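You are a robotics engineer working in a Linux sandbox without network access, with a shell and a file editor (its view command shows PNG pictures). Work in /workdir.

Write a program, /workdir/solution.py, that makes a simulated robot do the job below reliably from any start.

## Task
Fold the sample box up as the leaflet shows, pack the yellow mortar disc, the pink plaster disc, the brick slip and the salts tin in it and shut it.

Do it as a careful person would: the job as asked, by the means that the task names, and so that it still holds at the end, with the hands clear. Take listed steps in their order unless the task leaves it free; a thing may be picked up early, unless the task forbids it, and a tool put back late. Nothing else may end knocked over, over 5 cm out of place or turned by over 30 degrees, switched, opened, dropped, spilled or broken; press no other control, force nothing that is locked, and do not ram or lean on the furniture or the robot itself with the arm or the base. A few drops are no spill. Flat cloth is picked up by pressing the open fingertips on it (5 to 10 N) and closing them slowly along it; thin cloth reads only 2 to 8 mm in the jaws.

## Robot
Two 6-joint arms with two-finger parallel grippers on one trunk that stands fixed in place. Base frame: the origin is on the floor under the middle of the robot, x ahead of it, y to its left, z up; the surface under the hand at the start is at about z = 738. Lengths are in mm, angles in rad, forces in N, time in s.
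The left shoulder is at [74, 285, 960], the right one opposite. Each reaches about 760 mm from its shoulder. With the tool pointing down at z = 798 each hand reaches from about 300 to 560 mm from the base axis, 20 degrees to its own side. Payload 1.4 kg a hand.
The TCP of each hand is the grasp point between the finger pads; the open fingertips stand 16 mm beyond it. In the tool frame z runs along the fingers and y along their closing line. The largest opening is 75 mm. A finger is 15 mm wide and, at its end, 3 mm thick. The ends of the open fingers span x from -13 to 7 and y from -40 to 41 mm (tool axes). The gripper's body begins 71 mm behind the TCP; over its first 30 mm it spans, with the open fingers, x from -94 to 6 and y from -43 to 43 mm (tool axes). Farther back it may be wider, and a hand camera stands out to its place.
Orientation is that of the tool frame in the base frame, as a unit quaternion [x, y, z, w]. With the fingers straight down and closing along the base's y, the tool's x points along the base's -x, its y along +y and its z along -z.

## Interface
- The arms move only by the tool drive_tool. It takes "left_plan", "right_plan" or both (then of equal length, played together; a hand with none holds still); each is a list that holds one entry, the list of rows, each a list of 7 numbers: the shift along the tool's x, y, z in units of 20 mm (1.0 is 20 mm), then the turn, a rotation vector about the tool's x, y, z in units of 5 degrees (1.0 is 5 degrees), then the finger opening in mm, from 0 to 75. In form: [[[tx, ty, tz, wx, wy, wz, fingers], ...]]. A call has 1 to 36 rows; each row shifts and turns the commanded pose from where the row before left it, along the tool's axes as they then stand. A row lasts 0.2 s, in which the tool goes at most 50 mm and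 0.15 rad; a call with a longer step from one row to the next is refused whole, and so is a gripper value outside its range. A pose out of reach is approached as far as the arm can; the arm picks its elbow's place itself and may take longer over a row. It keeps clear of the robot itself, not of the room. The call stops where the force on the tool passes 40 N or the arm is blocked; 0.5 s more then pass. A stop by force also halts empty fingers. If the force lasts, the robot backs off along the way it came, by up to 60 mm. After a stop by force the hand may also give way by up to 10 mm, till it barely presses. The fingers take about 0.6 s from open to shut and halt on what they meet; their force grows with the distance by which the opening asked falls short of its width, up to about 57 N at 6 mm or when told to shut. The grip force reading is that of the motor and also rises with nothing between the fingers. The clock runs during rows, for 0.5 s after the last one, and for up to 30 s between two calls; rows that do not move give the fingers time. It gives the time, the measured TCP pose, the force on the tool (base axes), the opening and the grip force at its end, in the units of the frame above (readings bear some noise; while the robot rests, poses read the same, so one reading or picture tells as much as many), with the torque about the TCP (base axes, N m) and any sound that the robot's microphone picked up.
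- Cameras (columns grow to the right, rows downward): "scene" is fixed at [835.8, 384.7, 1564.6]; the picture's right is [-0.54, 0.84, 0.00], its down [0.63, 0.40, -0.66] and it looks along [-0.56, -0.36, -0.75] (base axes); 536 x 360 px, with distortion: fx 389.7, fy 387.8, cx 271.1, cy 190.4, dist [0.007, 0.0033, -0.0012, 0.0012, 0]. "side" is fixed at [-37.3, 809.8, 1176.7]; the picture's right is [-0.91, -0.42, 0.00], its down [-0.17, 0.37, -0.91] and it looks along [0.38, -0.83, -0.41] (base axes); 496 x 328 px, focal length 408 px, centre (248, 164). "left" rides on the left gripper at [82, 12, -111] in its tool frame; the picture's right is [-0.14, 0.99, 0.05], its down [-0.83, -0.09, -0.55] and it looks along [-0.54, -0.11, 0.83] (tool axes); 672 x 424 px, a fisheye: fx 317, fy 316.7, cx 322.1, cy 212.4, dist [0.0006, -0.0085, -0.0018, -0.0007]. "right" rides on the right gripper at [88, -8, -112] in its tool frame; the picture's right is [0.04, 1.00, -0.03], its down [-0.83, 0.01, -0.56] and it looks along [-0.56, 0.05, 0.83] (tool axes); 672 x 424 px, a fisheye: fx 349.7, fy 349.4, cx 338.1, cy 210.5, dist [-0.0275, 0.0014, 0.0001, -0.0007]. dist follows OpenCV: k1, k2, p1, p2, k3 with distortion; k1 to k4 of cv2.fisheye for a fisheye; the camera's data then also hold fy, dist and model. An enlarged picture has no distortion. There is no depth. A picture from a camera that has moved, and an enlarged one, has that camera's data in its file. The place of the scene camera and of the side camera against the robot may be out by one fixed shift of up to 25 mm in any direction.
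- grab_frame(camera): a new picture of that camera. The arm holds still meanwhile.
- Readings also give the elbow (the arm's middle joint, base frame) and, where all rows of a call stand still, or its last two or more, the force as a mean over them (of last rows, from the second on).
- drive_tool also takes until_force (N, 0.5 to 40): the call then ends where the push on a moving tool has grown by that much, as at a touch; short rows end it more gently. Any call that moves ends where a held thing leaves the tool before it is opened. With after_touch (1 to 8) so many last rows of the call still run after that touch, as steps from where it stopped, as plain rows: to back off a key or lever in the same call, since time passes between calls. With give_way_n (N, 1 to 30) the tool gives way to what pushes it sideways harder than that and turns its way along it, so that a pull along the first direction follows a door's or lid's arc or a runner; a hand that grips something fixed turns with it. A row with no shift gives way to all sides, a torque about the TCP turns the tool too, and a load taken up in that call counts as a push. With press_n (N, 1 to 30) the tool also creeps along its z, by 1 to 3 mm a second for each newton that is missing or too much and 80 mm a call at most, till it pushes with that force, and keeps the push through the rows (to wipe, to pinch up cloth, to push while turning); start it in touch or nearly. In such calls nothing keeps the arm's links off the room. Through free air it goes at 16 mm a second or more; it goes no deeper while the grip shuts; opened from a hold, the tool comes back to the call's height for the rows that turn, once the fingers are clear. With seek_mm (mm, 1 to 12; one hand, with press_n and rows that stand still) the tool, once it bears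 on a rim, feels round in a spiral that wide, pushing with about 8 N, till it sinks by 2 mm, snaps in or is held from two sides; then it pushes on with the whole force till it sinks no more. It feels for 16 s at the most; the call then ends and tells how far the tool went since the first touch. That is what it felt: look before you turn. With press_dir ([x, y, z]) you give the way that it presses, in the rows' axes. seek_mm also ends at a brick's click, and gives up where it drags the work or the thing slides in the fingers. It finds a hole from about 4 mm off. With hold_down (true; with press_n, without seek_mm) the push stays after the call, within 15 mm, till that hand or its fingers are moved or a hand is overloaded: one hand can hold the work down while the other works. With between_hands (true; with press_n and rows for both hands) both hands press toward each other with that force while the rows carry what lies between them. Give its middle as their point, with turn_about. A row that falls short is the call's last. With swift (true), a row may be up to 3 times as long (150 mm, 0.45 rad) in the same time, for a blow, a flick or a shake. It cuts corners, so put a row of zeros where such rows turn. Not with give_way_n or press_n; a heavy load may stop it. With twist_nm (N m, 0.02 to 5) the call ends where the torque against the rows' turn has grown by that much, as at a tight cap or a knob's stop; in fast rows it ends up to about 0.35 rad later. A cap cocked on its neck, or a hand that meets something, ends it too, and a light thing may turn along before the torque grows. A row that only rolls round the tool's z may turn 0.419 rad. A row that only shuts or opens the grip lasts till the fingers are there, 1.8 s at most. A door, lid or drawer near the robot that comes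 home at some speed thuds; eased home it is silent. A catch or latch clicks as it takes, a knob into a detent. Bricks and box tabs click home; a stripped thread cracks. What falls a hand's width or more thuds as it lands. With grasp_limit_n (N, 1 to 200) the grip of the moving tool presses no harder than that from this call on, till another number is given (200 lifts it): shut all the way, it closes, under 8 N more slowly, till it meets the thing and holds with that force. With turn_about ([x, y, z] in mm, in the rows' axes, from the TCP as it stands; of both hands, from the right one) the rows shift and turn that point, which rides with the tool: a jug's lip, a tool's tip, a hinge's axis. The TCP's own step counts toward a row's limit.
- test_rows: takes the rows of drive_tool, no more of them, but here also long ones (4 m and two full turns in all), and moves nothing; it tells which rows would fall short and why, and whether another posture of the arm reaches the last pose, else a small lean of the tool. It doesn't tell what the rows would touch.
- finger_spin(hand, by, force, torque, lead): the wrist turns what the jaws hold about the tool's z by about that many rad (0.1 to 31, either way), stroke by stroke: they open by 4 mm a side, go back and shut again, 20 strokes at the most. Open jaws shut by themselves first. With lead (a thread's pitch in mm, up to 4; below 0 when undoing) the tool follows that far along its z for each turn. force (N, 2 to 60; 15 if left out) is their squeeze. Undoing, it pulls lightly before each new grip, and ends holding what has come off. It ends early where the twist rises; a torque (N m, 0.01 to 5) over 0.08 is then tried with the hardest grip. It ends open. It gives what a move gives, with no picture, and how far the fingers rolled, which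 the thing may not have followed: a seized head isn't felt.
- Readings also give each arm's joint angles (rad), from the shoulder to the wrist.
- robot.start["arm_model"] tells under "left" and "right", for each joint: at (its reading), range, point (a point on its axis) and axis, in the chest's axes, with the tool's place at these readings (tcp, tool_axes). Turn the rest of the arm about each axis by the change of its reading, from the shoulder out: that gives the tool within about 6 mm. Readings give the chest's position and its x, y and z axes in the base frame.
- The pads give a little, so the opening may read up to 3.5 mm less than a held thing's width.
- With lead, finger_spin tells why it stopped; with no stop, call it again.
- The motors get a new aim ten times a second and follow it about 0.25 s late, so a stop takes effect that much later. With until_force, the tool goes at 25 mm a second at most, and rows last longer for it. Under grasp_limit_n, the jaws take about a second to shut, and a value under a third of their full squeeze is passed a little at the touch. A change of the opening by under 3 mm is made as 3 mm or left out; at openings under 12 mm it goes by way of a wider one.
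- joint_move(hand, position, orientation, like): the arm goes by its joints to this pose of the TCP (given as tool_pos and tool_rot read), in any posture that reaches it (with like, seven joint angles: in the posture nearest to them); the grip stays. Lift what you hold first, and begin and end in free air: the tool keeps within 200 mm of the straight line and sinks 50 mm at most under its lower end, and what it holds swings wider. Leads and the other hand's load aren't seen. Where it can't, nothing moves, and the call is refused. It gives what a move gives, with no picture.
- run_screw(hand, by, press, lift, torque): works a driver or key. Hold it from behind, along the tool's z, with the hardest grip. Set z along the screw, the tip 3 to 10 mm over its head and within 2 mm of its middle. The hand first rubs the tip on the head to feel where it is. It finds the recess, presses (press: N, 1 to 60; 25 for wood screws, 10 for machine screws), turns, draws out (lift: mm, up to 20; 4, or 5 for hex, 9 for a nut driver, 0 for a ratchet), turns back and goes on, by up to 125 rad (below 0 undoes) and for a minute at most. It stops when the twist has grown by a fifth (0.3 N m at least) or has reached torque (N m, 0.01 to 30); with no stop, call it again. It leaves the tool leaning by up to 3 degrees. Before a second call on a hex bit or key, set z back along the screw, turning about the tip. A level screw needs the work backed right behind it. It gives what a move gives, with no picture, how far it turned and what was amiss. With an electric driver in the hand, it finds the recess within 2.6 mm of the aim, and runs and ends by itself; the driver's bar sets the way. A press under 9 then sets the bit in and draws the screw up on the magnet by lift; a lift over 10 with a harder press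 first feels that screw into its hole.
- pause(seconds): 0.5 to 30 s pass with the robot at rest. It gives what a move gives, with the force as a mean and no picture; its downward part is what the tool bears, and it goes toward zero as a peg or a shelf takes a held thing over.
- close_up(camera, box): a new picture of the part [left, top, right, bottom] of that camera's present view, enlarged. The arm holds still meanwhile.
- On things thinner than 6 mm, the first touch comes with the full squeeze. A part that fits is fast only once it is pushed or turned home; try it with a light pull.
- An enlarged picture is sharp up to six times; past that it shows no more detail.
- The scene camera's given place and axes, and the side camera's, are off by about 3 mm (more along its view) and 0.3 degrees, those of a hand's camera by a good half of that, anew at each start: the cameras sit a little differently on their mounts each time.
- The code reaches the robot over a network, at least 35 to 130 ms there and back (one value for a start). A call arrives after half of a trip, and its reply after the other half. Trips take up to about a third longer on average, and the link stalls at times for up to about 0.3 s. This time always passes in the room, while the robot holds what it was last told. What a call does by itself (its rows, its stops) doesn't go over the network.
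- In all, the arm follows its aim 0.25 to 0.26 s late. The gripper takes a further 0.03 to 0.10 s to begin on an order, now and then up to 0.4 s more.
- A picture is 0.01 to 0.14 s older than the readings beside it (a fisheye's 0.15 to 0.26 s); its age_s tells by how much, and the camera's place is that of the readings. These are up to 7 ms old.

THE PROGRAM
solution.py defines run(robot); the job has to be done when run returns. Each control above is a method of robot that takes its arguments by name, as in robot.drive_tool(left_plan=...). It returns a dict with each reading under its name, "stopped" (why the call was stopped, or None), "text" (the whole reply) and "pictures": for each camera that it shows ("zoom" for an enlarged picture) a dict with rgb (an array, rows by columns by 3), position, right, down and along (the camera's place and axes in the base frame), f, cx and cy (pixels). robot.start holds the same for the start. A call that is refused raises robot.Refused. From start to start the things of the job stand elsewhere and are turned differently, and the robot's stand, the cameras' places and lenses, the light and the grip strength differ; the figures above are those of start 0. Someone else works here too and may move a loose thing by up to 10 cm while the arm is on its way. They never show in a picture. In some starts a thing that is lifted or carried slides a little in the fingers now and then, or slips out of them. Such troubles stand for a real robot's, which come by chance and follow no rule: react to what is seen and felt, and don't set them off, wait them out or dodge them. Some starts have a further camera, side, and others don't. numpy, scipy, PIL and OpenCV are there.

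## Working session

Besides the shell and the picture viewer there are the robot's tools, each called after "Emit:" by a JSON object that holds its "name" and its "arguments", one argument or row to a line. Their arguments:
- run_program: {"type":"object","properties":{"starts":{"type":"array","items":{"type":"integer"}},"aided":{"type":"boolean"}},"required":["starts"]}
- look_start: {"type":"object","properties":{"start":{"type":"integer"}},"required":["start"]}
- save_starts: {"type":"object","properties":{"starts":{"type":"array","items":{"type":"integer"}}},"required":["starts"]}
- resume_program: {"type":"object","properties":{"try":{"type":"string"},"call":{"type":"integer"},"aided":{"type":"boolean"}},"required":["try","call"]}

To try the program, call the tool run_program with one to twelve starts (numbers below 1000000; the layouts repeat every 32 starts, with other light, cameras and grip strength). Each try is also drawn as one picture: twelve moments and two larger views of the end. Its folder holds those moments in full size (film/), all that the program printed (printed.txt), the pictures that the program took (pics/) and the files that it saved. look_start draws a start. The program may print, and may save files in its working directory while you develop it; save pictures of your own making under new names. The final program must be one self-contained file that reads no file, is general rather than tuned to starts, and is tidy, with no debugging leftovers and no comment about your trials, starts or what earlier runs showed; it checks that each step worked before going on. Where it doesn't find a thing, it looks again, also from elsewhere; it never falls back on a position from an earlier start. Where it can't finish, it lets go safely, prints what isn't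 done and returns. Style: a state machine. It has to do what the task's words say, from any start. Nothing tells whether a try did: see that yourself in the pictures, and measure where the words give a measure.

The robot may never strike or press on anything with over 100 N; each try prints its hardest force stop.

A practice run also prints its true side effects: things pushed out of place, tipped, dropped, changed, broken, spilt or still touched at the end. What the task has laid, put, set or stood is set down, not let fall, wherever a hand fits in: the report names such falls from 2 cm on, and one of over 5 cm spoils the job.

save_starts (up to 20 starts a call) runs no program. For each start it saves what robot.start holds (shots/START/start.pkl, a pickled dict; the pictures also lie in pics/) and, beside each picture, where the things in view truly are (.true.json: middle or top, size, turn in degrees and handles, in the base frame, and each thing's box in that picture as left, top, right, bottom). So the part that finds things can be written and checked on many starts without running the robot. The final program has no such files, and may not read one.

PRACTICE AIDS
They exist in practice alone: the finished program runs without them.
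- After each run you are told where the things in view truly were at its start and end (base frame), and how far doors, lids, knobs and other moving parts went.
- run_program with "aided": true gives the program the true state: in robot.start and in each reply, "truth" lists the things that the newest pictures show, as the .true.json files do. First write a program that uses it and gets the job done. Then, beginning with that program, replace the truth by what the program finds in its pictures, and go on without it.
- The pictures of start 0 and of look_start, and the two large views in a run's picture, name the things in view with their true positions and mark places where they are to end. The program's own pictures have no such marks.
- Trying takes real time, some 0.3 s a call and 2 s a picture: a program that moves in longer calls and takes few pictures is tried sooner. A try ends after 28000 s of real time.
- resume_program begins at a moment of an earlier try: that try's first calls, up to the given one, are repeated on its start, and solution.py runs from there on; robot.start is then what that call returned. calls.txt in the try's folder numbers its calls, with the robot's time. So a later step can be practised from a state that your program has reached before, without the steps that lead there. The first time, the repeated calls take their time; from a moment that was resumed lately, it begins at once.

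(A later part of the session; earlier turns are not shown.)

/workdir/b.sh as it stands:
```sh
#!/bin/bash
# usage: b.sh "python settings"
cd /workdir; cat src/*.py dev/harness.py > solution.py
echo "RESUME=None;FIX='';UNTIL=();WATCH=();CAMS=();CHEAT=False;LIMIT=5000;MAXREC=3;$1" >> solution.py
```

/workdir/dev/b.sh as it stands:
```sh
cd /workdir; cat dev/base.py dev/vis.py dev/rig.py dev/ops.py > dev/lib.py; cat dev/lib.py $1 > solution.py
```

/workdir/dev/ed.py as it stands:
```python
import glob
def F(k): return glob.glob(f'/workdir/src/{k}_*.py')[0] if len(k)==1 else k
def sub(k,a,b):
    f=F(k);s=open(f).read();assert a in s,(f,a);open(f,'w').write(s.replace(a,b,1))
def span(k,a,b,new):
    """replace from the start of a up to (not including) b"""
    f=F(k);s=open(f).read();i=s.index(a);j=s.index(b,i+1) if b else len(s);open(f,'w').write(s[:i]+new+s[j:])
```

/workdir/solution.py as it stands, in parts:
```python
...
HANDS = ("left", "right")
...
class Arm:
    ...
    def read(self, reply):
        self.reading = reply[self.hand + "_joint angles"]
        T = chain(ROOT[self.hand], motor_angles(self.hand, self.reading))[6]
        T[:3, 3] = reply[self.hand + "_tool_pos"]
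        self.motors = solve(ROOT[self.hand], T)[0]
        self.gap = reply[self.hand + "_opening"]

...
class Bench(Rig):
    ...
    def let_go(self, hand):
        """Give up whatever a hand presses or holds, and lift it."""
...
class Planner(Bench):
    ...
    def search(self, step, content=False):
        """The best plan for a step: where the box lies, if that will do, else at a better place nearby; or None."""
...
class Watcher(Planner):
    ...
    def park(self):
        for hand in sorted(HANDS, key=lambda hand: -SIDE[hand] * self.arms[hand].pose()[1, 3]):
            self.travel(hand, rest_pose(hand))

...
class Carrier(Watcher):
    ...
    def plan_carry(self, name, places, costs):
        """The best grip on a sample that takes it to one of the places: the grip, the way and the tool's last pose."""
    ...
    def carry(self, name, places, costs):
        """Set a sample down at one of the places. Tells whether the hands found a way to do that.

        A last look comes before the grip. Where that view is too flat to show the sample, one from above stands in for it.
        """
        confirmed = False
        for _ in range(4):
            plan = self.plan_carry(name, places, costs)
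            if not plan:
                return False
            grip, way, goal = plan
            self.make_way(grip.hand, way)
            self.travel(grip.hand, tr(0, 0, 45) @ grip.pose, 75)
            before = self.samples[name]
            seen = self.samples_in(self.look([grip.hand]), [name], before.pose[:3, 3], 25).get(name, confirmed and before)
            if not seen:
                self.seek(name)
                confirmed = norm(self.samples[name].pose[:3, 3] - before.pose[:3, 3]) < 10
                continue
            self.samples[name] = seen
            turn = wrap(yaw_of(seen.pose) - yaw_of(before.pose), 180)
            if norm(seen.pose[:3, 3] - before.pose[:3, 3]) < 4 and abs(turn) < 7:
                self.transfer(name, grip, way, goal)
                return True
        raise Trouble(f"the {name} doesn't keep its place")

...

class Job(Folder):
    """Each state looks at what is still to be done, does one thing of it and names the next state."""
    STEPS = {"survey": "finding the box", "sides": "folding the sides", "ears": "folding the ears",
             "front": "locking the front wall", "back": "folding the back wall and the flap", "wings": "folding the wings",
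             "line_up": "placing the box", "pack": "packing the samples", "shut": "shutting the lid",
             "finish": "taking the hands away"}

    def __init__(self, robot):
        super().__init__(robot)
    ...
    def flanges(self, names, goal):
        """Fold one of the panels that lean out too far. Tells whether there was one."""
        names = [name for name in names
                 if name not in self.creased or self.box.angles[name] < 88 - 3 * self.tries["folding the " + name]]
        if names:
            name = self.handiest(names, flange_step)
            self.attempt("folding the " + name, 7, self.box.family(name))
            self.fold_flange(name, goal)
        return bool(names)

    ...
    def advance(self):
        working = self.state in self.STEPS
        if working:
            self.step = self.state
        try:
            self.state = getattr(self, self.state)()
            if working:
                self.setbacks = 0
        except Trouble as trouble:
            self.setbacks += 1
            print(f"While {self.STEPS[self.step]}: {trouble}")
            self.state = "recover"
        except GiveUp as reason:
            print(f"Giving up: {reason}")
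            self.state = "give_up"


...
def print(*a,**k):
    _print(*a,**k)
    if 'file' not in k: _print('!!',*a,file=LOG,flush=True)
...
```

```bash
cd /workdir; ./b.sh "RESUME=('086_start52',535);MAXREC=6;LIMIT=2000"; for s in 35 41 77 49; do echo == $s; grep -B4 '!! While.*force' runs/086_start$s/log.txt | cut -c1-130; done
```

```text
== 35
129  pinch_up+15 l[96 16  0] e[-1 -2 -2] o59 sideR=11
130  pinch_up+15 l[99 16  1] e[ 3 -3 -2] o53 sideR=19
131  pinch_up+15 l[108  13  10] e[13 -4  5] o29 sideR=42
132  pinch_up+19 l[90 17 -3] e[0 0 0] o34 sideR=16
!! While folding the sides: stopped in row 2 (right hand): the force on the tool passed its limit at 40 N (the readings are from a
--
378  rise+6 r[ 166 -145   70] e[-2  2 -3] o55 
378 plan 3.8 right [389.  -1.] 0 here 0s
383 glance [0. 0. 0.] q0.39 
384  take_hold+5 l[-34  47   4] e[0 0 0] o0 
!! While locking the front wall: stopped in row 6 (left hand): the force on the tool passed its limit at 40 N (the readings are fr
== 41
102  pinch_up+15 r[-95 -20  -2] e[-4 -2 -4] o58 sideL=10
103  pinch_up+15 r[-96 -19   2] e[-5 -1 -1] o54 sideL=18
104  pinch_up+15 r[-101  -18    7] e[-12  -1   3] o44 sideL=39
105  pinch_up+19 r[-93 -14   1] e[0 0 0] o44 sideL=15
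!! While folding the sides: stopped in row 2 (right hand): the force on the tool passed its limit at 40 N (the readings are from a
== 77
235  pinch_up+15 l[99 23  5] e[6 5 4] o47 sideR=10
236  pinch_up+15 l[105  25   7] e[12  7  4] o46 sideR=19
237  pinch_up+15 l[108  25  14] e[17  7 10] o32 sideR=42
238  pinch_up+19 l[91 23 -4] e[0 0 0] o38 sideR=14
!! While folding the sides: stopped in row 1 (left hand): the force on the tool passed its limit at 40 N (the readings are from af
== 49
81  rise+6 r[-83 161  81] e[ 2 -1  0] o0  box[-34.  77.  -5.]
86 track [463. -10.] 29 q0.58/427 | 
91 glance [0. 0. 0.] q0.55 
92  take_hold+5 l[-2 62  1] e[0 0 0] o0 
!! While folding the sides: stopped in row 7 (left hand): the force on the tool passed its limit at 40 N (the readings are from af
```

Emit:
{"name": "resume_program", "arguments": {
  "try": "086_start52",
  "call": 535,
  "aided": true
}}

```text
start 52: the program ran to its end; ended at 1202 s after 64 calls; force stops 0; side effects: none; picture: runs/087_start52/film.png
truly, at the start (base frame, mm): sample box middle [443.0, 61.0, 740.0], turned 7.0 degrees; yellow mortar disc middle [240.0, -47.0, 747.0], turned 73.0 degrees; sample box inside top [443.0, 62.0, 741.0], turned 7.0 degrees; pink plaster disc middle [504.0, -267.0, 747.0], turned 70.0 degrees; brick slip middle [308.0, -179.0, 747.0], turned 107.0 degrees; salts tin middle [200.0, -149.0, 748.0], turned -157.0 degrees; sample box left side middle [316.0, 45.0, 740.0], turned to 0.0 degrees (shut 90.0, open 0.0); sample box left front ear middle [330.0, -72.0, 740.0], turned to -0.0 degrees (shut 90.0, open 0.0); sample box left back ear middle [302.0, 160.0, 740.0], turned to 0.0 degrees (shut 90.0, open 0.0); sample box front wall middle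 [457.0, -54.0, 740.0], turned to -0.0 degrees (shut 90.0, open 0.0); sample box inner wall middle [463.0, -109.0, 740.0], turned to 0.0 degrees (shut 90.0, open 0.0); sample box back wall middle [430.0, 175.0, 740.0], turned to -0.0 degrees (shut 90.0, open 0.0); sample box wall top middle [460.0, -82.0, 740.0], turned to -0.0 degrees (shut 90.0, open 0.0); sample box left lid wing middle [299.0, 274.0, 740.0], turned to 0.0 degrees (shut 90.0, open 0.0); sample box lid middle [417.0, 285.0, 740.0], turned to 0.0 degrees (shut 90.0, open 0.0); sample box right side middle [571.0, 76.0, 740.0], turned to 0.0 degrees (shut 90.0, open 0.0)
truly, at the end (base frame, mm): sample box middle [445.0, -84.0, 740.0], turned -2.0 degrees; sample box inside top [445.0, -83.0, 741.0], turned -2.0 degrees; pink plaster disc middle [496.0, -129.0, 750.0], turned 94.0 degrees; brick slip middle [495.0, -52.0, 750.0], turned 88.0 degrees; sample box left front ear middle [370.0, -169.0, 763.0], turned to 89.6 degrees (shut 90.0, open 0.0); sample box wall top middle [442.0, -172.0, 789.0], turned to 79.7 degrees (shut 90.0, open 0.0); sample box front wall middle [442.0, -175.0, 764.0], turned to 89.5 degrees (shut 90.0, open 0.0); sample box inner wall middle [442.0, -168.0, 766.0], turned to 99.4 degrees (shut 90.0, open 0.0); sample box lid flap middle [442.0, -164.0, 762.0], turned to 85.1 degrees (shut 90.0, open 0.0); sample box left side middle [342.0, -80.0, 764.0], turned to 91.2 degrees (shut 90.0, open 0.0); sample box left lid wing middle [349.0, -76.0, 766.0], turned to 100.2 degrees (shut 90.0, open 0.0); sample box lid middle [445.0, -77.0, 785.0], turned to 94.6 degrees (shut 90.0, open 0.0); sample box right front ear middle [514.0, -175.0, 763.0], turned to 89.6 degrees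 (shut 90.0, open 0.0); sample box left back ear middle [372.0, 6.0, 763.0], turned to 89.5 degrees (shut 90.0, open 0.0); sample box back wall middle [449.0, 8.0, 764.0], turned to 87.6 degrees (shut 90.0, open 0.0); sample box right lid wing middle [541.0, -83.0, 767.0], turned to 102.2 degrees (shut 90.0, open 0.0)
truly, parts that move: sample box left side turns from 90 (shut) to 0 (open) degrees: 0 at the start, 0 to 160.5 on the way, 91.2 at the end; sample box left front ear turns from 90 (shut) to 0 (open) degrees: -0 at the start, -78 to 172 on the way, 89.6 at the end; sample box left back ear turns from 90 (shut) to 0 (open) degrees: 0 at the start, -78 to 172 on the way, 89.5 at the end; sample box front wall turns from 90 (shut) to 0 (open) degrees: -0 at the start, -0.1 to 90.8 on the way, 89.5 at the end; sample box inner wall turns from 90 (shut) to 0 (open) degrees: 0 at the start, 0 to 111.2 on the way, 99.4 at the end; sample box back wall turns from 90 (shut) to 0 (open) degrees: -0 at the start, -0.2 to 90.7 on the way, 87.6 at the end; sample box wall top turns from 90 (shut) to 0 (open) degrees: -0 at the start, -0.9 to 98.7 on the way, 79.7 at the end; sample box left lid wing turns from 90 (shut) to 0 (open) degrees: 0 at the start, 0 to 168.6 on the way, 100.2 at the end
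599 done real=125 {'packing': 2}
```

```bash
cd /workdir; sed -n 1,99p src/a_geometry.py; cat src/c_arms.py
```

```text
"""Fold the sample box, pack the four samples in it and shut it.

Lengths are in mm, angles in degrees, forces in N; poses are 4x4 matrices.
The box frame lies in the middle of the box's floor, y towards the lid, z up.
"""
from collections import Counter, namedtuple
from contextlib import contextmanager, suppress
from itertools import product

import cv2
import numpy as np
from scipy.ndimage import map_coordinates
from scipy.sparse.csgraph import dijkstra
from scipy.spatial import KDTree
from scipy.spatial.transform import Rotation

HANDS = ("left", "right")
OTHER = {"left": "right", "right": "left"}
SIDE = {"left": 1, "right": -1}
TIP = (0.0, 0.0, 16.0)
inv = np.linalg.inv
norm = np.linalg.norm


class Trouble(Exception):
    """A step did not go as planned."""


# --------------------------------------------------------------------------
# Geometry
# --------------------------------------------------------------------------

def _turn(deg, i, j):
    a = np.radians(deg)
    T = np.zeros(np.shape(a) + (4, 4)) + np.eye(4)
    T[..., i, i] = T[..., j, j] = np.cos(a)
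    T[..., j, i] = np.sin(a)
    T[..., i, j] = -np.sin(a)
    return T


def rx(deg):
    return _turn(deg, 1, 2)


def ry(deg):
    return _turn(deg, 2, 0)


def rz(deg):
    return _turn(deg, 0, 1)


def tr(x=0.0, y=0.0, z=0.0):
    T = np.eye(4)
    T[:3, 3] = x, y, z
    return T


def rigid(v):
    """The pose with shift v[:3] and rotation vector v[3:]."""
    T = tr(*v[:3])
    T[:3, :3] = Rotation.from_rotvec(np.radians(v[3:])).as_matrix()
    return T


def turn_of(T):
    return np.degrees(Rotation.from_matrix(T[..., :3, :3]).as_rotvec())


def yaw_of(T):
    return np.degrees(np.arctan2(T[1, 0], T[0, 0]))


def wrap(deg, period=360.0):
    return (deg + period / 2) % period - period / 2


def apply(T, X):
    return (T[..., :3, :3] @ np.asarray(X, float)[..., None])[..., 0] + T[..., :3, 3]


def tool(azimuth, tilt=0.0, roll=0.0):
    """Fingers down, rolled about their axis, then tilted towards the azimuth."""
    return rz(azimuth) @ ry(-tilt) @ rz(roll) @ ry(180.0)


def at(place, turn, point=TIP):
    """The tool pose, turned as given, that puts a point of the tool at a place."""
    T = turn.copy()
    T[..., :3, 3] = np.asarray(place, float) - turn[..., :3, :3] @ np.asarray(point, float)
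    return T


def between(A, B, shares, point=TIP):
    """Poses on the way from A to B, along which the point goes straight."""
    t = np.asarray(shares, float)[:, None]
    T = np.tile(np.eye(4), (len(t), 1, 1))
    T[:, :3, :3] = A[:3, :3] @ Rotation.from_rotvec(t * np.radians(turn_of(inv(A) @ B))).as_matrix()
# --------------------------------------------------------------------------
# The arms' control
# --------------------------------------------------------------------------

Track = namedtuple("Track", "joints opening torque")
FRICTION = np.array([0.24, 0.1, 0.48, 0.36, 0.55, 0.42])
FRICTION_BY_LOAD = np.array([0, 0.075, 0, 0.25, 0, 0])
SERVO_GIVE = np.degrees(1 / np.array([80, 80, 80, 10, 10, 10]))
# A command that is turned much farther than this from the tool makes the arm count as blocked.
BLOCKING_TURN = 37.0
# Rows: the joints' zero, their flex and their play, then the poses of the arm's root and of its camera.
FLAW_MEAN = np.array([[0] * 6, [0.04] * 3 + [0.23] * 3, [0.14] * 6, [0, 0, 0, 0, -0.9, 0], [0] * 6])
FLAW_SPREAD = np.array([[1, 0.6, 0.6, 2.5, 2.5, 3], [0.02] * 3 + [0.1] * 3, [0.05] * 6,
                        [5, 4, 3, 0.15, 0.4, 0.1], [1.7, 1.7, 3, 0.17, 0.17, 0.17]])


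def posture(motors, load, torque, lead):
    """What decides the true joint angles: the motors' angles, their load and the side on which the play lies."""
    weight = weight_torques(chain(np.eye(4), motors))
    return np.stack([motors, weight + load, np.tanh((weight + torque) / 0.1 + lead)], -2)


class Arm:
    """One arm: what it was told, what its motors read and where it truly is."""

    def __init__(self, hand, reply):
        self.hand = hand
        self.calibrate(np.zeros(30))
        self.read(reply)
        self.opening = float(np.clip(self.gap, 0, 75))
        self.forget()
        self.adrift = False

    def calibrate(self, flaws):
        self.flaws = flaws
        self.zero, self.flex, self.play, root, mount = FLAW_MEAN + FLAW_SPREAD * flaws.reshape(5, 6)
        self.root, self.mount = ROOT[self.hand] @ rigid(root), rigid(mount)

    def read(self, reply):
        self.reading = reply[self.hand + "_joint angles"]
        T = chain(ROOT[self.hand], motor_angles(self.hand, self.reading))[6]
        T[:3, 3] = reply[self.hand + "_tool_pos"]
        self.motors = solve(ROOT[self.hand], T)[0]
        self.gap = reply[self.hand + "_opening"]

    def forget(self):
        """Take the present posture as the one commanded."""
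        self.command = self.motors
        self.lead, self.torque, self.force = np.zeros(6), np.zeros(6), np.zeros(3)
        self.adrift = True
        self.aim = self.joints()

    def state(self):
        return posture(self.motors, (self.command - self.motors) / SERVO_GIVE, self.torque, self.lead)

    def joints(self, state=None):
        motors, load, side = np.moveaxis(self.state() if state is None else state, -2, 0)
        return motors + self.zero - self.flex * load - self.play * side

    def pose(self, state=None):
        return chain(self.root, self.joints(state))[6]

    def commands(self, track):
        """Motor commands that make up for the flaws, lead each joint by its friction and yield the torques."""
        leads, lead = [], self.lead
        for step in np.diff(track.joints, axis=0, prepend=[self.aim]):
            lead = np.clip(lead + step / 0.12, -1, 1)
            leads.append(lead)
        weight = weight_torques(chain(self.root, track.joints))
        ahead = (FRICTION + FRICTION_BY_LOAD * abs(weight)) * leads + SERVO_GIVE * track.torque
        error = self.joints(posture(track.joints, ahead / SERVO_GIVE, track.torque, leads)) - track.joints
        return track.joints - error + ahead, leads

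    def reach(self, T, torque=0.0):
        """Joint angles for true tool poses, and how many degrees motors and commands keep from their limits."""
        q, margin = solve(self.root, T)
        motors = q - self.zero
        ahead = SERVO_GIVE * torque + 0 * q
        turn = np.hypot(ahead[..., 1:4].sum(-1), ahead[..., 4])
        bend = np.minimum(q, motors + ahead)[..., 2] + 64
        return q, np.min([margin + 3, spare(motors) - 1, spare(motors + ahead) - 1, 2 * (BLOCKING_TURN - turn), bend / 2], 0)

    def balls(self):
        return arm_balls(self.root, self.aim, self.opening)


class Rig:
    """Both arms and the calls that move them."""

    def __init__(self, robot):
        self.robot = robot
        self.arms = {hand: Arm(hand, robot.start) for hand in HANDS}
        self.heard = ""

    def call(self, name, **arguments):
        try:
            reply = getattr(self.robot, name)(**arguments)
        except self.robot.Refused as refusal:
            raise Trouble(f"{name} was refused: {refusal}")
        if "left_tool_pos" in reply:
            for arm in self.arms.values():
                arm.read(reply)
        self.heard += str(reply.get("heard", ""))
        return reply

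    def play(self, tracks, loose=False, **options):
        """Drive the arms through tracks of equal length; if loose, the card may slip out of the fingers meanwhile."""
        told, leads, poses = {}, {}, {}
        parts = 1
        for hand, track in tracks.items():
            told[hand], leads[hand] = self.arms[hand].commands(track)
            if spare(told[hand]).min() < -1.5:
                raise Trouble(f"the {hand} arm would pass a joint limit")
            told[hand] = np.clip(told[hand], LOW + 0.2, HIGH - 0.2)
            poses[hand] = chain(ROOT[hand], np.vstack([self.arms[hand].command, told[hand]]))[6]
            steps = inv(poses[hand][:-1]) @ poses[hand][1:]
            parts = np.maximum(parts, np.ceil(np.maximum(norm(steps[:, :3, 3], axis=1) / 46,
                                                         norm(turn_of(steps), axis=1) / 8.2))).astype(int)
        index = np.repeat(np.arange(len(parts)), parts)
        rows = {}
        for hand, P in poses.items():
            P = np.vstack([P[:1]] + [between(A, B, np.arange(1, n + 1) / n, (0, 0, 0)) for A, B, n in zip(P, P[1:], parts)])
            steps = inv(P[:-1]) @ P[1:]
            rows[hand] = np.c_[steps[:, :3, 3] / 20, turn_of(steps) / 5, tracks[hand].opening[index]]
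        for first in range(0, len(index), 36):
            reply = self.call("drive_tool", **{hand + "_plan": [r[first:first + 36].tolist()] for hand, r in rows.items()},
                              **options)
            k = index[first:first + 36][-1]
            for hand, track in tracks.items():
                arm = self.arms[hand]
                arm.command, arm.lead = told[hand][k], leads[hand][k]
                arm.aim, arm.opening, arm.torque = (part[k] for part in track)
            if reply["stopped"]:
                aims = {hand: (arm.aim, arm.opening, arm.torque) for hand, arm in self.arms.items()}
                for arm in self.arms.values():
                    arm.forget()
                if not (loose and "held thing left" in reply["stopped"]):
                    raise Trouble(reply["stopped"])
                self.play({hand: Track(*(np.array([part] * 3) for part in aim)) for hand, aim in aims.items()}, loose)
            for hand in tracks:
                if f"{hand} hand out of reach" in reply["text"]:
                    self.arms[hand].adrift = True
                    raise Trouble(f"the {hand} hand fell short of its way")

    def regain(self, hand):
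        """After a stop the commanded pose isn't known exactly: command the present one anew."""
        arm = self.arms[hand]
        if arm.adrift:
            motors = np.clip(arm.motors, LOW + 1, HIGH - 1)
            T = chain(ROOT[hand], motors)[6]
            self.call("joint_move", hand=hand, position=T[:3, 3].tolist(), like=list(arm.reading),
                      orientation=Rotation.from_matrix(T[:3, :3]).as_quat().tolist())
            arm.forget()
            arm.command, arm.adrift = motors, False

    def look(self, hands=HANDS):
        """Pictures from the hands' cameras, once the arms are at rest."""
        self.call("pause", seconds=0.5)
        return [View(self.call("grab_frame", camera=hand)["pictures"][hand], hand, self.arms) for hand in hands]
```

```bash
cd /workdir; cat src/d_vision.py src/e_things.py
```

```text
# --------------------------------------------------------------------------
# Pictures
# --------------------------------------------------------------------------

class View:
    """A picture from a hand's camera, with the state of the arm that took it."""

    def __init__(self, picture, hand, arms):
        self.arm, self.state = arms[hand], arms[hand].state()
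        self.lens = {key: picture.get(key) for key in ("model", "dist", "f", "fy", "cx", "cy")}
        self.rgb = np.asarray(picture["rgb"])
        given = tr(*picture["position"])
        given[:3, :3] = np.transpose([picture["right"], picture["down"], picture["along"]])
        self.bracket = inv(chain(ROOT[hand], self.arm.motors)[6]) @ given
        self.blocked = np.zeros(self.rgb.shape[:2], np.uint8)
        for arm in arms.values():
            X, radii = arm_balls(arm.root, arm.joints(), arm.gap)
            X = apply(inv(self.pose()), X)
            for point, pixel, radius in zip(X, self.project(X), 1.3 * radii + (2 if arm is self.arm else 8)):
                if point[2] > 0.3 * norm(point) and norm(point) > 2.5 * radius:
                    cv2.circle(self.blocked, tuple(int(u) for u in pixel), int(self.lens["f"] * radius / norm(point)), 1, -1)

    def pose(self):
        return self.arm.pose(self.state) @ self.bracket @ self.arm.mount

    def project(self, X):
        """The pixels of points that are given in the camera's frame."""
        lens, k = self.lens, self.lens["dist"]
        if lens["model"] == "fisheye":
            r = np.maximum(norm(X[..., :2], axis=-1, keepdims=True), 1e-9)
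            angle = np.minimum(np.arctan2(r, X[..., 2:]), 1.4)
            u = X[..., :2] / r * angle * np.polyval([*k[::-1], 1], angle ** 2)
        else:
            u = np.clip(X[..., :2] / np.maximum(X[..., 2:], 1e-6), -2, 2)
            if k is not None:
                square = (u * u).sum(-1, keepdims=True)
                u = u * (np.polyval([k[4], k[1], k[0], 1], square) + 2 * u @ [[k[3]], [k[2]]]) + square * (k[3], k[2])
        return u * (lens["f"], lens["fy"] or lens["f"]) + (lens["cx"], lens["cy"])

    def shows(self, X):
        """Which points of the camera's frame lie in the picture and not behind an arm."""
        u = self.project(X)
        inner = np.clip(u, 4, np.array(self.blocked.shape[::-1]) - 5)
        return ((u == inner).all(-1) & (X[..., 2] > 0.55 * norm(X, axis=-1))
                & (self.blocked[inner[..., 1].astype(int), inner[..., 0].astype(int)] == 0))

    def colours(self, pixels, blur=0.7):
        """The logarithms of red, green and blue at a two-dimensional array of pixels."""
        image = np.log(cv2.GaussianBlur(self.rgb.astype(np.float32), (0, 0), blur) + 8)
        return cv2.remap(image, pixels.astype(np.float32), None, cv2.INTER_LINEAR, borderMode=cv2.BORDER_REPLICATE)

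    def plan(self, grid, blur=0.7):
        """The colours at a grid of points of the base frame, and which of them are in view."""
        X = apply(inv(self.pose()), grid)
        return self.colours(self.project(X), blur), self.shows(X)

    def across(self, X, outward, normal):
        """For edge points in the camera's frame: pixels, outward normals, and shifts along those for each mm."""
        u = self.project(X)
        slope = (self.project(X[:, None] + 0.1 * np.eye(3)) - u[:, None]) / 0.1
        n = np.einsum("ij,ijk->ik", np.cross(normal, outward), slope)[:, ::-1] * (1, -1)
        n /= norm(n, axis=1)[:, None] + 1e-9
        n *= np.where(np.einsum("ij,ijk,ik->i", outward, slope, n) < 0, -1, 1)[:, None]
        return u, n, np.einsum("ijk,ik->ij", slope, n)


def level_grid(xs, ys, z):
    return np.stack(np.broadcast_arrays(np.asarray(xs, float)[:, None], np.asarray(ys, float), z), -1)


def peak(score, axis_values):
    """For each row, the place and the height of its highest value, between the samples."""
    rows, k = np.arange(len(score)), np.clip(score.argmax(1), 1, score.shape[1] - 2)
    before, top, after = score[rows, k - 1], score[rows, k], score[rows, k + 1]
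    share = np.clip(0.5 * (before - after) / np.minimum(before - 2 * top + after, -1e-6), -1, 1)
    return axis_values[k] + share * (axis_values[1] - axis_values[0]), top


def robust_step(J, wanted, x, width):
    """The change of x (unit prior) that makes J @ change come near to most of the wanted shifts."""
    step = np.zeros(len(x))
    for _ in range(8):
        weighed = J.T / (width ** 2 + (J @ step - wanted) ** 2) / 6
        step = np.linalg.solve(weighed @ J + np.eye(len(x)), weighed @ wanted - x)
    return step


# --------------------------------------------------------------------------
# Finding the flat blank, and the arms' flaws from it
# --------------------------------------------------------------------------

TABLE_HEIGHT = 740.0
USUAL_SIZE = np.array([193, 184, 53, 9, 2.5])


def whiteness(view, grid):
    """From 1 where the picture shows white card to -1 where it shows something darker; 0 out of view."""
    colours, seen = view.plan(grid, 1.0)
    white = np.log(np.percentile(view.rgb[..., 2], 96) + 8)
    return (np.clip((colours[..., 2] - white + 0.42) / 0.15, -1, 1) * seen).astype(np.float32)


def spot_blank(views, sizes, yaws, z=TABLE_HEIGHT, cell=5):
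    """The flat blank that best matches the white parts of the pictures, among the given sizes and yaws."""
    grid = level_grid(np.arange(0, 900, cell), np.arange(-600, 850, cell), z)
    white = sum(whiteness(view, grid) for view in views)
    best, found, half = -np.inf, None, 500 // cell
    for size in sizes:
        box = Box(size, None)
        for yaw in yaws:
            shape = np.zeros((2 * half + 1,) * 2, np.float32)
            for p in box.panels.values():
                corners = (p.outline @ rz(yaw)[:2, :2].T / cell + half)[:, ::-1]
                cv2.fillPoly(shape, [np.round(corners).astype(np.int32)], 1)
            score = cv2.filter2D(white, -1, shape - 0.9 * cv2.GaussianBlur(shape, (0, 0), 30 / cell),
                                 borderType=cv2.BORDER_CONSTANT)
            if score.max() > best:
                best, found = score.max(), (size, tr(*grid.reshape(-1, 3)[score.argmax()]) @ rz(yaw))
    return Box(*found)


def white_edges(view, X, outward, normal, reach):
    """How far from the given edge points white card ends, where that is seen, and pixels for each mm."""
    u, n, gain = view.across(X, outward, normal)
    steps = np.arange(-reach - 2, reach + 2.1, 0.5)
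    blue = np.exp(view.colours(u[:, None] + steps[:, None] * n[:, None])[..., 2])
    blue /= np.percentile(view.rgb[..., 2], 96) + 8
    drop = (blue[:, 2:-6] - blue[:, 6:-2]) * (blue[:, :-8] > 0.5)
    shift, height = peak(drop * np.exp(-0.3 * (steps[4:-4] / reach) ** 2), steps[4:-4])
    return shift, height > 0.1, gain


def adjust(box, arms, views, reaches):
    """Fit the arms' flaws and the blank's size and place to the pictures; gives the share of edge that fits."""
    start = box.pose

    def edges(x):
        for arm, flaws in zip(arms.values(), (x[:30], x[30:60])):
            arm.calibrate(flaws)
        box.resize(USUAL_SIZE + x[60:65] * (15, 15, 4, 2, 2))
        box.pose = start @ tr(*x[65:68] * (50, 50, 8)) @ rz(10 * x[68])
        X, outward, normal = box.rims()
        T = np.array([inv(view.pose()) @ box.pose for view in views])[:, None]
        return apply(T, X + HALF * normal), apply(T, outward) - T[..., :3, 3], apply(T, normal) - T[..., :3, 3]

    x = np.r_[np.concatenate([arm.flaws for arm in arms.values()]), (box.size - USUAL_SIZE) / (15, 15, 4, 2, 2), 0, 0, 0, 0]
    X = edges(x)[0]
    slopes = np.stack([(edges(x + 0.01 * unit)[0] - X) / 0.01 for unit in np.eye(len(x))], -1)
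    for reach in reaches:
        J, wanted, in_view = [], [], 0
        for view, slope, X, outward, normal in zip(views, slopes, *edges(x)):
            shift, found, gain = white_edges(view, X, outward, normal, reach)
            found &= view.shows(X)
            in_view += view.shows(X).sum()
            J.append(np.einsum("ij,ijk->ik", gain[found], slope[found]))
            wanted.append(shift[found])
        J, wanted = np.vstack(J), np.concatenate(wanted)
        step = robust_step(J, wanted, x, max(0.7, reach / 4))
        x = x + step
    edges(x)
    return (abs(J @ step - wanted) < 1.2).sum() / max(in_view, 200)


# --------------------------------------------------------------------------
# The table and the samples on it
# --------------------------------------------------------------------------

def tint(colours):
    """Red and blue against green, from logarithms: the same in light and in shade."""
    return colours[..., ::2] - colours[..., 1:2]


def slopes(colours, seen):
    """The gradient of each colour as a complex number; zero beside what isn't seen."""
    down, right = np.gradient(colours, axis=(0, 1))
    return (down + 1j * right) * cv2.erode(seen.astype(np.uint8), np.ones((3, 3)))[..., None]


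class Table:
    """The table's near and right edges, and what stands on it behind the blank."""
    CELL, TALL = 5, 290
    XS, YS = np.arange(100, 950, CELL), np.arange(-750, 800, CELL)

    def __init__(self, views, box):
        self.z = box.pose[2, 3] - HALF
        grid = level_grid(self.XS, self.YS, self.z)
        from_card = box.distance(apply(inv(box.pose), grid))
        looks = bare = brightening = 0
        for hand in HANDS:
            plans = [view.plan(grid, 1.5) for view in views if view.arm.hand == hand]
            top = np.median(np.vstack([colours[seen & (abs(from_card - 60) < 45)] for colours, seen in plans]), 0)
            for colours, seen in plans:
                looks = looks + seen
                bare = bare + (seen & (norm(tint(colours - top), axis=-1) < 0.11) & (colours[..., 2] < top[2] + 0.3)
                               | seen & ((colours - top) @ (1, 0, -1) > 0))
                slope = slopes(colours, seen & (from_card > 10)).mean(-1)
                brightening = brightening + slope * abs(slope) / (abs(slope) ** 2 + 0.05 ** 2)
        self.edges = self.find_edges(grid[..., :2], brightening)
        strange = (bare < 0.3 * looks + 0.1) & (from_card > 8) & (self.inside(grid) > 60) & (grid[..., 0] > 420)
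        strange = cv2.morphologyEx(cv2.medianBlur(strange.astype(np.uint8), 5), cv2.MORPH_CLOSE, np.ones((3, 3)))
        core = cv2.morphologyEx(strange, cv2.MORPH_OPEN, cv2.getStructuringElement(cv2.MORPH_ELLIPSE, (21, 21)))
        standing = strange & (cv2.distanceTransform(1 - core, cv2.DIST_L2, 5) < 7)
        self.free = self.CELL * np.minimum(cv2.distanceTransform(1 - standing, cv2.DIST_L2, 5), 200)

    @staticmethod
    def find_edges(places, brightening):
        """The two lines at right angles across which it gets brighter most: rows of inward normal and offset."""
        best, edges = -np.inf, None
        for yaw in np.arange(-25, 25.1, 0.5):
            normals, total, offsets = rz(yaw)[:2, :2].T, 0, []
            for normal, part in zip(normals, (places[..., 0] < 450, places[..., 1] < -150)):
                votes, bounds = np.histogram(places[part] @ normal, 400, (-1000, 1000),
                                             weights=(brightening[part] / complex(*normal)).real)
                votes = votes[1:] + votes[:-1]
                total += votes.max()
                offsets.append(bounds[votes.argmax() + 1])
            if total > best:
                best, edges = total, np.c_[normals, offsets]
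        return edges

    def inside(self, X):
        """How far points lie within the table's edges."""
        return (X[..., :2] @ self.edges[:, :2].T - self.edges[:, 2]).min(-1)

    def room(self, X):
        """How far points are from what stands on the table."""
        cells = (X[..., :2] - (self.XS[0], self.YS[0])) / self.CELL
        beside = map_coordinates(self.free, cells.reshape(-1, 2).T, order=1, mode="nearest").reshape(X.shape[:-1])
        return np.hypot(beside, np.maximum(X[..., 2] - self.z - self.TALL, 0))


BRICK = "brick slip"
TINTS = {"yellow mortar disc": (0.15, -0.5), "pink plaster disc": (0.25, -0.05), BRICK: (0.58, -0.3), "salts tin": (0, 0)}
SAMPLE_HEIGHT = 18.5


class Sample(namedtuple("Sample", "pose half radius")):
    """A flat block with rounded corners; its pose lies in the middle of its top."""

    def distance(self, X):
        Y = apply(inv(self.pose), X)
        beside = block_distance(Y[..., :2], -self.half, self.half) - self.radius
        return np.where(Y[..., 2] > 0, np.hypot(np.maximum(beside, 0), Y[..., 2]), beside)

    def outline(self):
        """Points round the top, from its middle, and the normals there, as complex numbers."""
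        if self.radius:
            normals = np.exp(2j * np.pi * np.arange(48) / 48)
            return self.radius * normals, normals
        normals = np.repeat([1, 1j, -1, -1j], 12)
        points = normals * (1 + 1j * np.tile(np.linspace(-0.9, 0.9, 12), 4))
        turn = complex(*self.pose[:2, 0])
        return turn * (points.real * self.half[0] + 1j * points.imag * self.half[1]), turn * normals

    def foot(self):
        """Points round the bottom, in the base frame."""
        points = self.outline()[0]
        return self.pose[:3, 3] + np.c_[points.real, points.imag, np.full(len(points), -SAMPLE_HEIGHT)]


def find_samples(views, names, low, high, table, cell=1.6):
    """Those of the named samples that the pictures show on the table between two corners."""
    grid = level_grid(np.arange(low[0] - 50, high[0] + 50, cell), np.arange(low[1] - 50, high[1] + 50, cell),
                      table.z + SAMPLE_HEIGHT)
    weights, hue, grain = 1e-3, 0, 0
    for view in views:
        colours, seen = view.plan(grid, 1.0)
        weight = seen * (300 / norm(grid - view.pose()[:3, 3], axis=-1)) ** 3
        square = (slopes(colours, seen) ** 2).mean(-1)
        weights, hue = weights + weight, hue + weight[..., None] * (tint(colours) - view.arm.white)
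        grain = grain + weight * square / (abs(square) + (0.015 * cell) ** 2)
    hue, grain = hue / weights[..., None], (grain / weights).ravel()
    within = np.pad(np.ones(np.array(grid.shape[:2]) - 2 * int(50 / cell), bool), int(50 / cell))
    within &= (table.inside(grid) > 0) & (table.room(grid) > 10)
    found = {}
    for name in names:
        if name == BRICK:
            shapes = [Sample(rz(yaw), k * np.array([32.5, 22.5]), 0) for yaw in range(0, 180, 4) for k in (0.93, 1, 1.07)]
            alike = np.clip((hue[..., 0] - 0.3) / 0.12, 0, 1)
        else:
            shapes = [Sample(np.eye(4), np.zeros(2), radius) for radius in (22.5, 24, 25.5, 27)]
            alike = np.exp(-(((hue - TINTS[name]) / (0.14, 0.24)) ** 2).sum(-1) ** 2)
        alike = cv2.blur(alike * (weights > 0.01), (int(28 / cell),) * 2)
        cells = np.flatnonzero((alike > 0.4) & within)
        best = 0.48
        for shape in shapes if len(cells) else []:
            points, normals = shape.outline()
            shifts = (np.round(points.real / cell) * grid.shape[1] + np.round(points.imag / cell)).astype(int)
            score = sum((grain[cells + shift] / normal ** 2).real for shift, normal in zip(shifts, normals))
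            score *= np.sqrt(alike.flat[cells]) / len(points)
            if score.max() > best:
                best = score.max()
                found[name] = shape._replace(pose=tr(*grid.reshape(-1, 3)[cells[score.argmax()]]) @ shape.pose)
    return found
```

```bash
cd /workdir; python3 - <<'E'
exec(open('/workdir/dev/ed.py').read())
s=open(F('k')).read()
if 'MISHAPS' not in s:
    sub('i','''            plan = self.plan_carry(name, places, costs)
''','''            plan = len(places) and self.plan_carry(name, places, costs)
''')
    sub('k','''class Job(Folder):''','''# A picture or a plan that leaves nothing to compute with is dealt with like any other trouble.
MISHAPS = (Trouble, ValueError, IndexError, cv2.error)


class Job(Folder):''')
    sub('k','except Trouble as trouble:','except MISHAPS as trouble:')
    sub('k','''        for hand in HANDS:
            self.let_go(hand)
        with suppress(Trouble):
            self.park()
''','''        with suppress(*MISHAPS):
            for hand in HANDS:
                self.let_go(hand)
            self.park()
''')
    sub('k','< 88 - 3 * self.tries["folding the " + name]]','< 87 - self.tries["folding the " + name]]')
E
cat > mk.sh <<'E'
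#!/bin/bash
cd /workdir; cat src/*.py | python3 -c "import sys;sys.stdout.write(sys.stdin.read().rstrip()+'\n')" > solution.py
E
chmod +x mk.sh; ./mk.sh
python3 - <<'E'
import ast,re,collections
s=open('/workdir/solution.py').read();t=ast.parse(s)
words=collections.Counter(re.findall(r'\w+',s))
names=[n.name for n in ast.walk(t) if isinstance(n,(ast.FunctionDef,ast.ClassDef))]+[n.id for n in ast.walk(t) if isinstance(n,ast.Name) and isinstance(n.ctx,ast.Store)]+[n.attr for n in ast.walk(t) if isinstance(n,ast.Attribute) and isinstance(n.ctx,ast.Store)]
print('used once:',sorted({n for n in names if words[n]==1}))
for f in ast.walk(t):
    if isinstance(f,ast.FunctionDef):
        st={n.id for n in ast.walk(f) if isinstance(n,ast.Name) and isinstance(n.ctx,ast.Store)}|{a.arg for a in f.args.args}
        ld={n.id for n in ast.walk(f) if isinstance(n,ast.Name) and isinstance(n.ctx,ast.Load)}
        if st-ld-{'_','self'}: print('unused in',f.name,st-ld-{'_','self'})
print(len(s.splitlines()),max(map(len,s.splitlines())),[l.strip()[:90] for l in s.splitlines() if re.search(r'print\(|open\(|truth|pickle',l) and 'footprint' not in l])
exec(s,{})
E
```

```text
used once: ['run']
2391 143 ['print("Not done:", ", ".join(self.STEPS[step] for step in steps[steps.index(self.step):]))', 'print(f"While {self.STEPS[self.step]}: {trouble}")', 'print(f"Giving up: {reason}")']
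```

Emit:
{"name": "run_program", "arguments": {
  "starts": [100,101,102,103,104,108,111,114,116,124]
}}

```text
start 100: the program ran to its end; ended at 1495 s after 689 calls; force stops 0; side effects: none; picture: runs/088_start100/film.png
truly, at the start (base frame, mm): sample box middle [361.0, 325.0, 744.0], turned 9.0 degrees; yellow mortar disc middle [339.0, -103.0, 751.0], turned -129.0 degrees; sample box inside top [361.0, 327.0, 745.0], turned 9.0 degrees; pink plaster disc middle [291.0, 7.0, 751.0], turned -63.0 degrees; brick slip middle [424.0, 38.0, 752.0], turned 138.0 degrees; salts tin middle [431.0, -80.0, 752.0], turned 16.0 degrees; sample box left front ear middle [265.0, 193.0, 744.0], turned to -0.0 degrees (shut 90.0, open 0.0); sample box front wall middle [379.0, 210.0, 744.0], turned to -0.0 degrees (shut 90.0, open 0.0); sample box left side middle [247.0, 307.0, 744.0], turned to 0.0 degrees (shut 90.0, open 0.0); sample box wall top middle [383.0, 182.0, 744.0], turned to -0.0 degrees (shut 90.0, open 0.0); sample box inner wall middle [388.0, 155.0, 744.0], turned to -0.0 degrees (shut 90.0, open 0.0); sample box right front ear middle [492.0, 229.0, 744.0], turned to -0.0 degrees (shut 90.0, open 0.0); sample box left back ear middle [230.0, 421.0, 744.0], turned to 0.0 degrees (shut 90.0, open 0.0); sample box right side middle [475.0, 343.0, 744.0], turned to 0.0 degrees (shut 90.0, open 0.0); sample box back wall middle [343.0, 440.0, 744.0], turned to -0.0 degrees (shut 90.0, open 0.0); sample box right back ear middle [456.0, 457.0, 744.0], turned to 0.0 degrees (shut 90.0, open 0.0)
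truly, at the end (base frame, mm): sample box middle [480.0, -81.0, 744.0], turned 11.0 degrees; yellow mortar disc middle [531.0, -117.0, 754.0], turned -148.0 degrees; sample box inside top [480.0, -79.0, 745.0], turned 11.0 degrees; pink plaster disc middle [426.0, -41.0, 754.0], turned -98.0 degrees; brick slip middle [512.0, -29.0, 755.0], turned 100.0 degrees; salts tin middle [448.0, -128.0, 755.0], turned 26.0 degrees; sample box left front ear middle [436.0, -179.0, 768.0], turned to 89.6 degrees (shut 90.0, open 0.0); sample box wall top middle [497.0, -167.0, 794.0], turned to 80.8 degrees (shut 90.0, open 0.0); sample box left side middle [392.0, -98.0, 769.0], turned to 90.4 degrees (shut 90.0, open 0.0); sample box left lid wing middle [398.0, -92.0, 771.0], turned to 97.3 degrees (shut 90.0, open 0.0); sample box front wall middle [498.0, -170.0, 769.0], turned to 89.5 degrees (shut 90.0, open 0.0); sample box inner wall middle [496.0, -163.0, 770.0], turned to 98.2 degrees (shut 90.0, open 0.0); sample box lid flap middle [496.0, -159.0, 766.0], turned to 85.2 degrees (shut 90.0, open 0.0); sample box lid middle [479.0, -74.0, 790.0], turned to 94.5 degrees (shut 90.0, open 0.0); sample box right front ear middle [558.0, -155.0, 768.0], turned to 89.6 degrees (shut 90.0, open 0.0); sample box left back ear middle [402.0, -6.0, 768.0], turned to 89.9 degrees (shut 90.0, open 0.0)
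truly, parts that move: sample box left front ear turns from 90 (shut) to 0 (open) degrees: -0 at the start, -77.3 to 172 on the way, 89.6 at the end; sample box front wall turns from 90 (shut) to 0 (open) degrees: -0 at the start, -0.1 to 90.7 on the way, 89.5 at the end; sample box left side turns from 90 (shut) to 0 (open) degrees: 0 at the start, 0 to 160.3 on the way, 90.4 at the end; sample box wall top turns from 90 (shut) to 0 (open) degrees: -0 at the start, -0.6 to 98.1 on the way, 80.8 at the end; sample box inner wall turns from 90 (shut) to 0 (open) degrees: -0 at the start, -0 to 110.5 on the way, 98.2 at the end; sample box right front ear turns from 90 (shut) to 0 (open) degrees: -0 at the start, -78 to 170.9 on the way, 89.6 at the end; sample box left back ear turns from 90 (shut) to 0 (open) degrees: 0 at the start, -77.1 to 172 on the way, 89.9 at the end; sample box right side turns from 90 (shut) to 0 (open) degrees: 0 at the start, 0 to 160.6 on the way, 91 at the end

start 101: the program ran to its end; ended at 1225 s after 564 calls; force stops 0; side effects: none; picture: runs/088_start101/film.png
truly, at the start (base frame, mm): sample box middle [354.0, 36.0, 734.0], turned 17.0 degrees; yellow mortar disc middle [345.0, -464.0, 742.0], turned -93.0 degrees; sample box inside top [354.0, 38.0, 735.0], turned 17.0 degrees; pink plaster disc middle [269.0, -212.0, 742.0], turned 38.0 degrees; brick slip middle [338.0, -301.0, 741.0], turned -80.0 degrees; salts tin middle [379.0, -228.0, 741.0], turned -31.0 degrees; sample box left side middle [233.0, 0.0, 734.0], turned to 0.0 degrees (shut 90.0, open 0.0); sample box left back ear middle [197.0, 119.0, 734.0], turned to 0.0 degrees (shut 90.0, open 0.0); sample box left front ear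 middle [270.0, -120.0, 734.0], turned to -0.0 degrees (shut 90.0, open 0.0); sample box back wall middle [317.0, 158.0, 734.0], turned to -0.0 degrees (shut 90.0, open 0.0); sample box front wall middle [391.0, -86.0, 734.0], turned to -0.0 degrees (shut 90.0, open 0.0); sample box wall top middle [400.0, -116.0, 734.0], turned to -0.0 degrees (shut 90.0, open 0.0); sample box inner wall middle [409.0, -145.0, 734.0], turned to -0.0 degrees (shut 90.0, open 0.0); sample box right side middle [475.0, 73.0, 734.0], turned to 0.0 degrees (shut 90.0, open 0.0); sample box right back ear middle [438.0, 193.0, 734.0], turned to 0.0 degrees (shut 90.0, open 0.0); sample box right front ear middle [511.0, -47.0, 734.0], turned to -0.0 degrees (shut 90.0, open 0.0)
truly, at the end (base frame, mm): sample box middle [492.0, -83.0, 734.0], turned 10.0 degrees; yellow mortar disc middle [548.0, -122.0, 745.0], turned -39.0 degrees; sample box inside top [491.0, -81.0, 735.0], turned 10.0 degrees; pink plaster disc middle [451.0, -138.0, 745.0], turned 32.0 degrees; brick slip middle [437.0, -41.0, 744.0], turned -80.0 degrees; salts tin middle [522.0, -13.0, 744.0], turned -22.0 degrees; sample box left front ear middle [441.0, -190.0, 762.0], turned to 89.6 degrees (shut 90.0, open 0.0); sample box left side middle [395.0, -100.0, 762.0], turned to 89.6 degrees (shut 90.0, open 0.0); sample box wall top middle [508.0, -178.0, 791.0], turned to 81.2 degrees (shut 90.0, open 0.0); sample box left lid wing middle [402.0, -96.0, 764.0], turned to 97.7 degrees (shut 90.0, open 0.0); sample box front wall middle [508.0, -181.0, 762.0], turned to 89.6 degrees (shut 90.0, open 0.0); sample box inner wall middle [507.0, -174.0, 763.0], turned to 98.0 degrees (shut 90.0, open 0.0); sample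 box lid flap middle [507.0, -170.0, 760.0], turned to 87.0 degrees (shut 90.0, open 0.0); sample box lid middle [491.0, -77.0, 787.0], turned to 93.0 degrees (shut 90.0, open 0.0); sample box right front ear middle [575.0, -166.0, 762.0], turned to 89.6 degrees (shut 90.0, open 0.0); sample box left back ear middle [408.0, -1.0, 762.0], turned to 91.1 degrees (shut 90.0, open 0.0)
truly, parts that move: sample box left side turns from 90 (shut) to 0 (open) degrees: 0 at the start, 0 to 159.5 on the way, 89.6 at the end; sample box left back ear turns from 90 (shut) to 0 (open) degrees: 0 at the start, -73.7 to 172 on the way, 91.1 at the end; sample box left front ear turns from 90 (shut) to 0 (open) degrees: -0 at the start, -67.1 to 172 on the way, 89.6 at the end; sample box back wall turns from 90 (shut) to 0 (open) degrees: -0 at the start, -0.5 to 90.6 on the way, 89 at the end; sample box front wall turns from 90 (shut) to 0 (open) degrees: -0 at the start, -0.1 to 90.6 on the way, 89.6 at the end; sample box wall top turns from 90 (shut) to 0 (open) degrees: -0 at the start, -1 to 97.2 on the way, 81.2 at the end; sample box inner wall turns from 90 (shut) to 0 (open) degrees: -0 at the start, -0 to 110.8 on the way, 98 at the end; sample box right side turns from 90 (shut) to 0 (open) degrees: 0 at the start, 0 to 161 on the way, 89.6 at the end

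start 102: the program ran to its end; ended at 1377 s after 656 calls; force stops 1, the hardest at 40 N; side effects: none; picture: runs/088_start102/film.png
truly, at the start (base frame, mm): sample box middle [354.0, 275.0, 750.0], turned 24.0 degrees; yellow mortar disc middle [336.0, -40.0, 758.0], turned -167.0 degrees; sample box inside top [353.0, 276.0, 751.0], turned 24.0 degrees; pink plaster disc middle [414.0, -32.0, 758.0], turned 123.0 degrees; brick slip middle [274.0, 8.0, 757.0], turned 118.0 degrees; salts tin middle [500.0, -100.0, 758.0], turned 1.0 degrees; sample box left side middle [241.0, 224.0, 750.0], turned to 0.0 degrees (shut 90.0, open 0.0); sample box left front ear middle [294.0, 108.0, 750.0], turned to -0.0 degrees (shut 90.0, open 0.0); sample box front wall middle [407.0, 158.0, 750.0], turned to -0.0 degrees (shut 90.0, open 0.0); sample box wall top middle [419.0, 130.0, 750.0], turned to -0.0 degrees (shut 90.0, open 0.0); sample box inner wall middle [431.0, 103.0, 750.0], turned to 0.0 degrees (shut 90.0, open 0.0); sample box back wall middle [301.0, 391.0, 750.0], turned to -0.0 degrees (shut 90.0, open 0.0); sample box right side middle [466.0, 325.0, 750.0], turned to 0.0 degrees (shut 90.0, open 0.0); sample box left back ear middle [189.0, 339.0, 750.0], turned to 0.0 degrees (shut 90.0, open 0.0); sample box right front ear middle [518.0, 210.0, 750.0], turned to -0.0 degrees (shut 90.0, open 0.0); sample box right back ear middle [413.0, 441.0, 750.0], turned to 0.0 degrees (shut 90.0, open 0.0)
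truly, at the end (base frame, mm): sample box middle [508.0, -32.0, 750.0], turned 9.0 degrees; yellow mortar disc middle [447.0, 19.0, 761.0], turned -175.0 degrees; sample box inside top [507.0, -30.0, 751.0], turned 9.0 degrees; pink plaster disc middle [565.0, -79.0, 761.0], turned 117.0 degrees; brick slip middle [468.0, -84.0, 760.0], turned 99.0 degrees; salts tin middle [548.0, 39.0, 761.0], turned 24.0 degrees; sample box left front ear middle [456.0, -139.0, 777.0], turned to 89.6 degrees (shut 90.0, open 0.0); sample box wall top middle [522.0, -129.0, 804.0], turned to 80.2 degrees (shut 90.0, open 0.0); sample box left back ear middle [427.0, 55.0, 777.0], turned to 89.8 degrees (shut 90.0, open 0.0); sample box left side middle [412.0, -46.0, 777.0], turned to 90.4 degrees (shut 90.0, open 0.0); sample box front wall middle [523.0, -132.0, 777.0], turned to 89.6 degrees (shut 90.0, open 0.0); sample box left lid wing middle [419.0, -41.0, 779.0], turned to 99.3 degrees (shut 90.0, open 0.0); sample box inner wall middle [522.0, -125.0, 778.0], turned to 98.9 degrees (shut 90.0, open 0.0); sample box lid flap middle [521.0, -121.0, 775.0], turned to 85.7 degrees (shut 90.0, open 0.0); sample box back wall middle [492.0, 69.0, 777.0], turned to 87.8 degrees (shut 90.0, open 0.0); sample box lid middle [507.0, -25.0, 800.0], turned to 94.1 degrees (shut 90.0, open 0.0)
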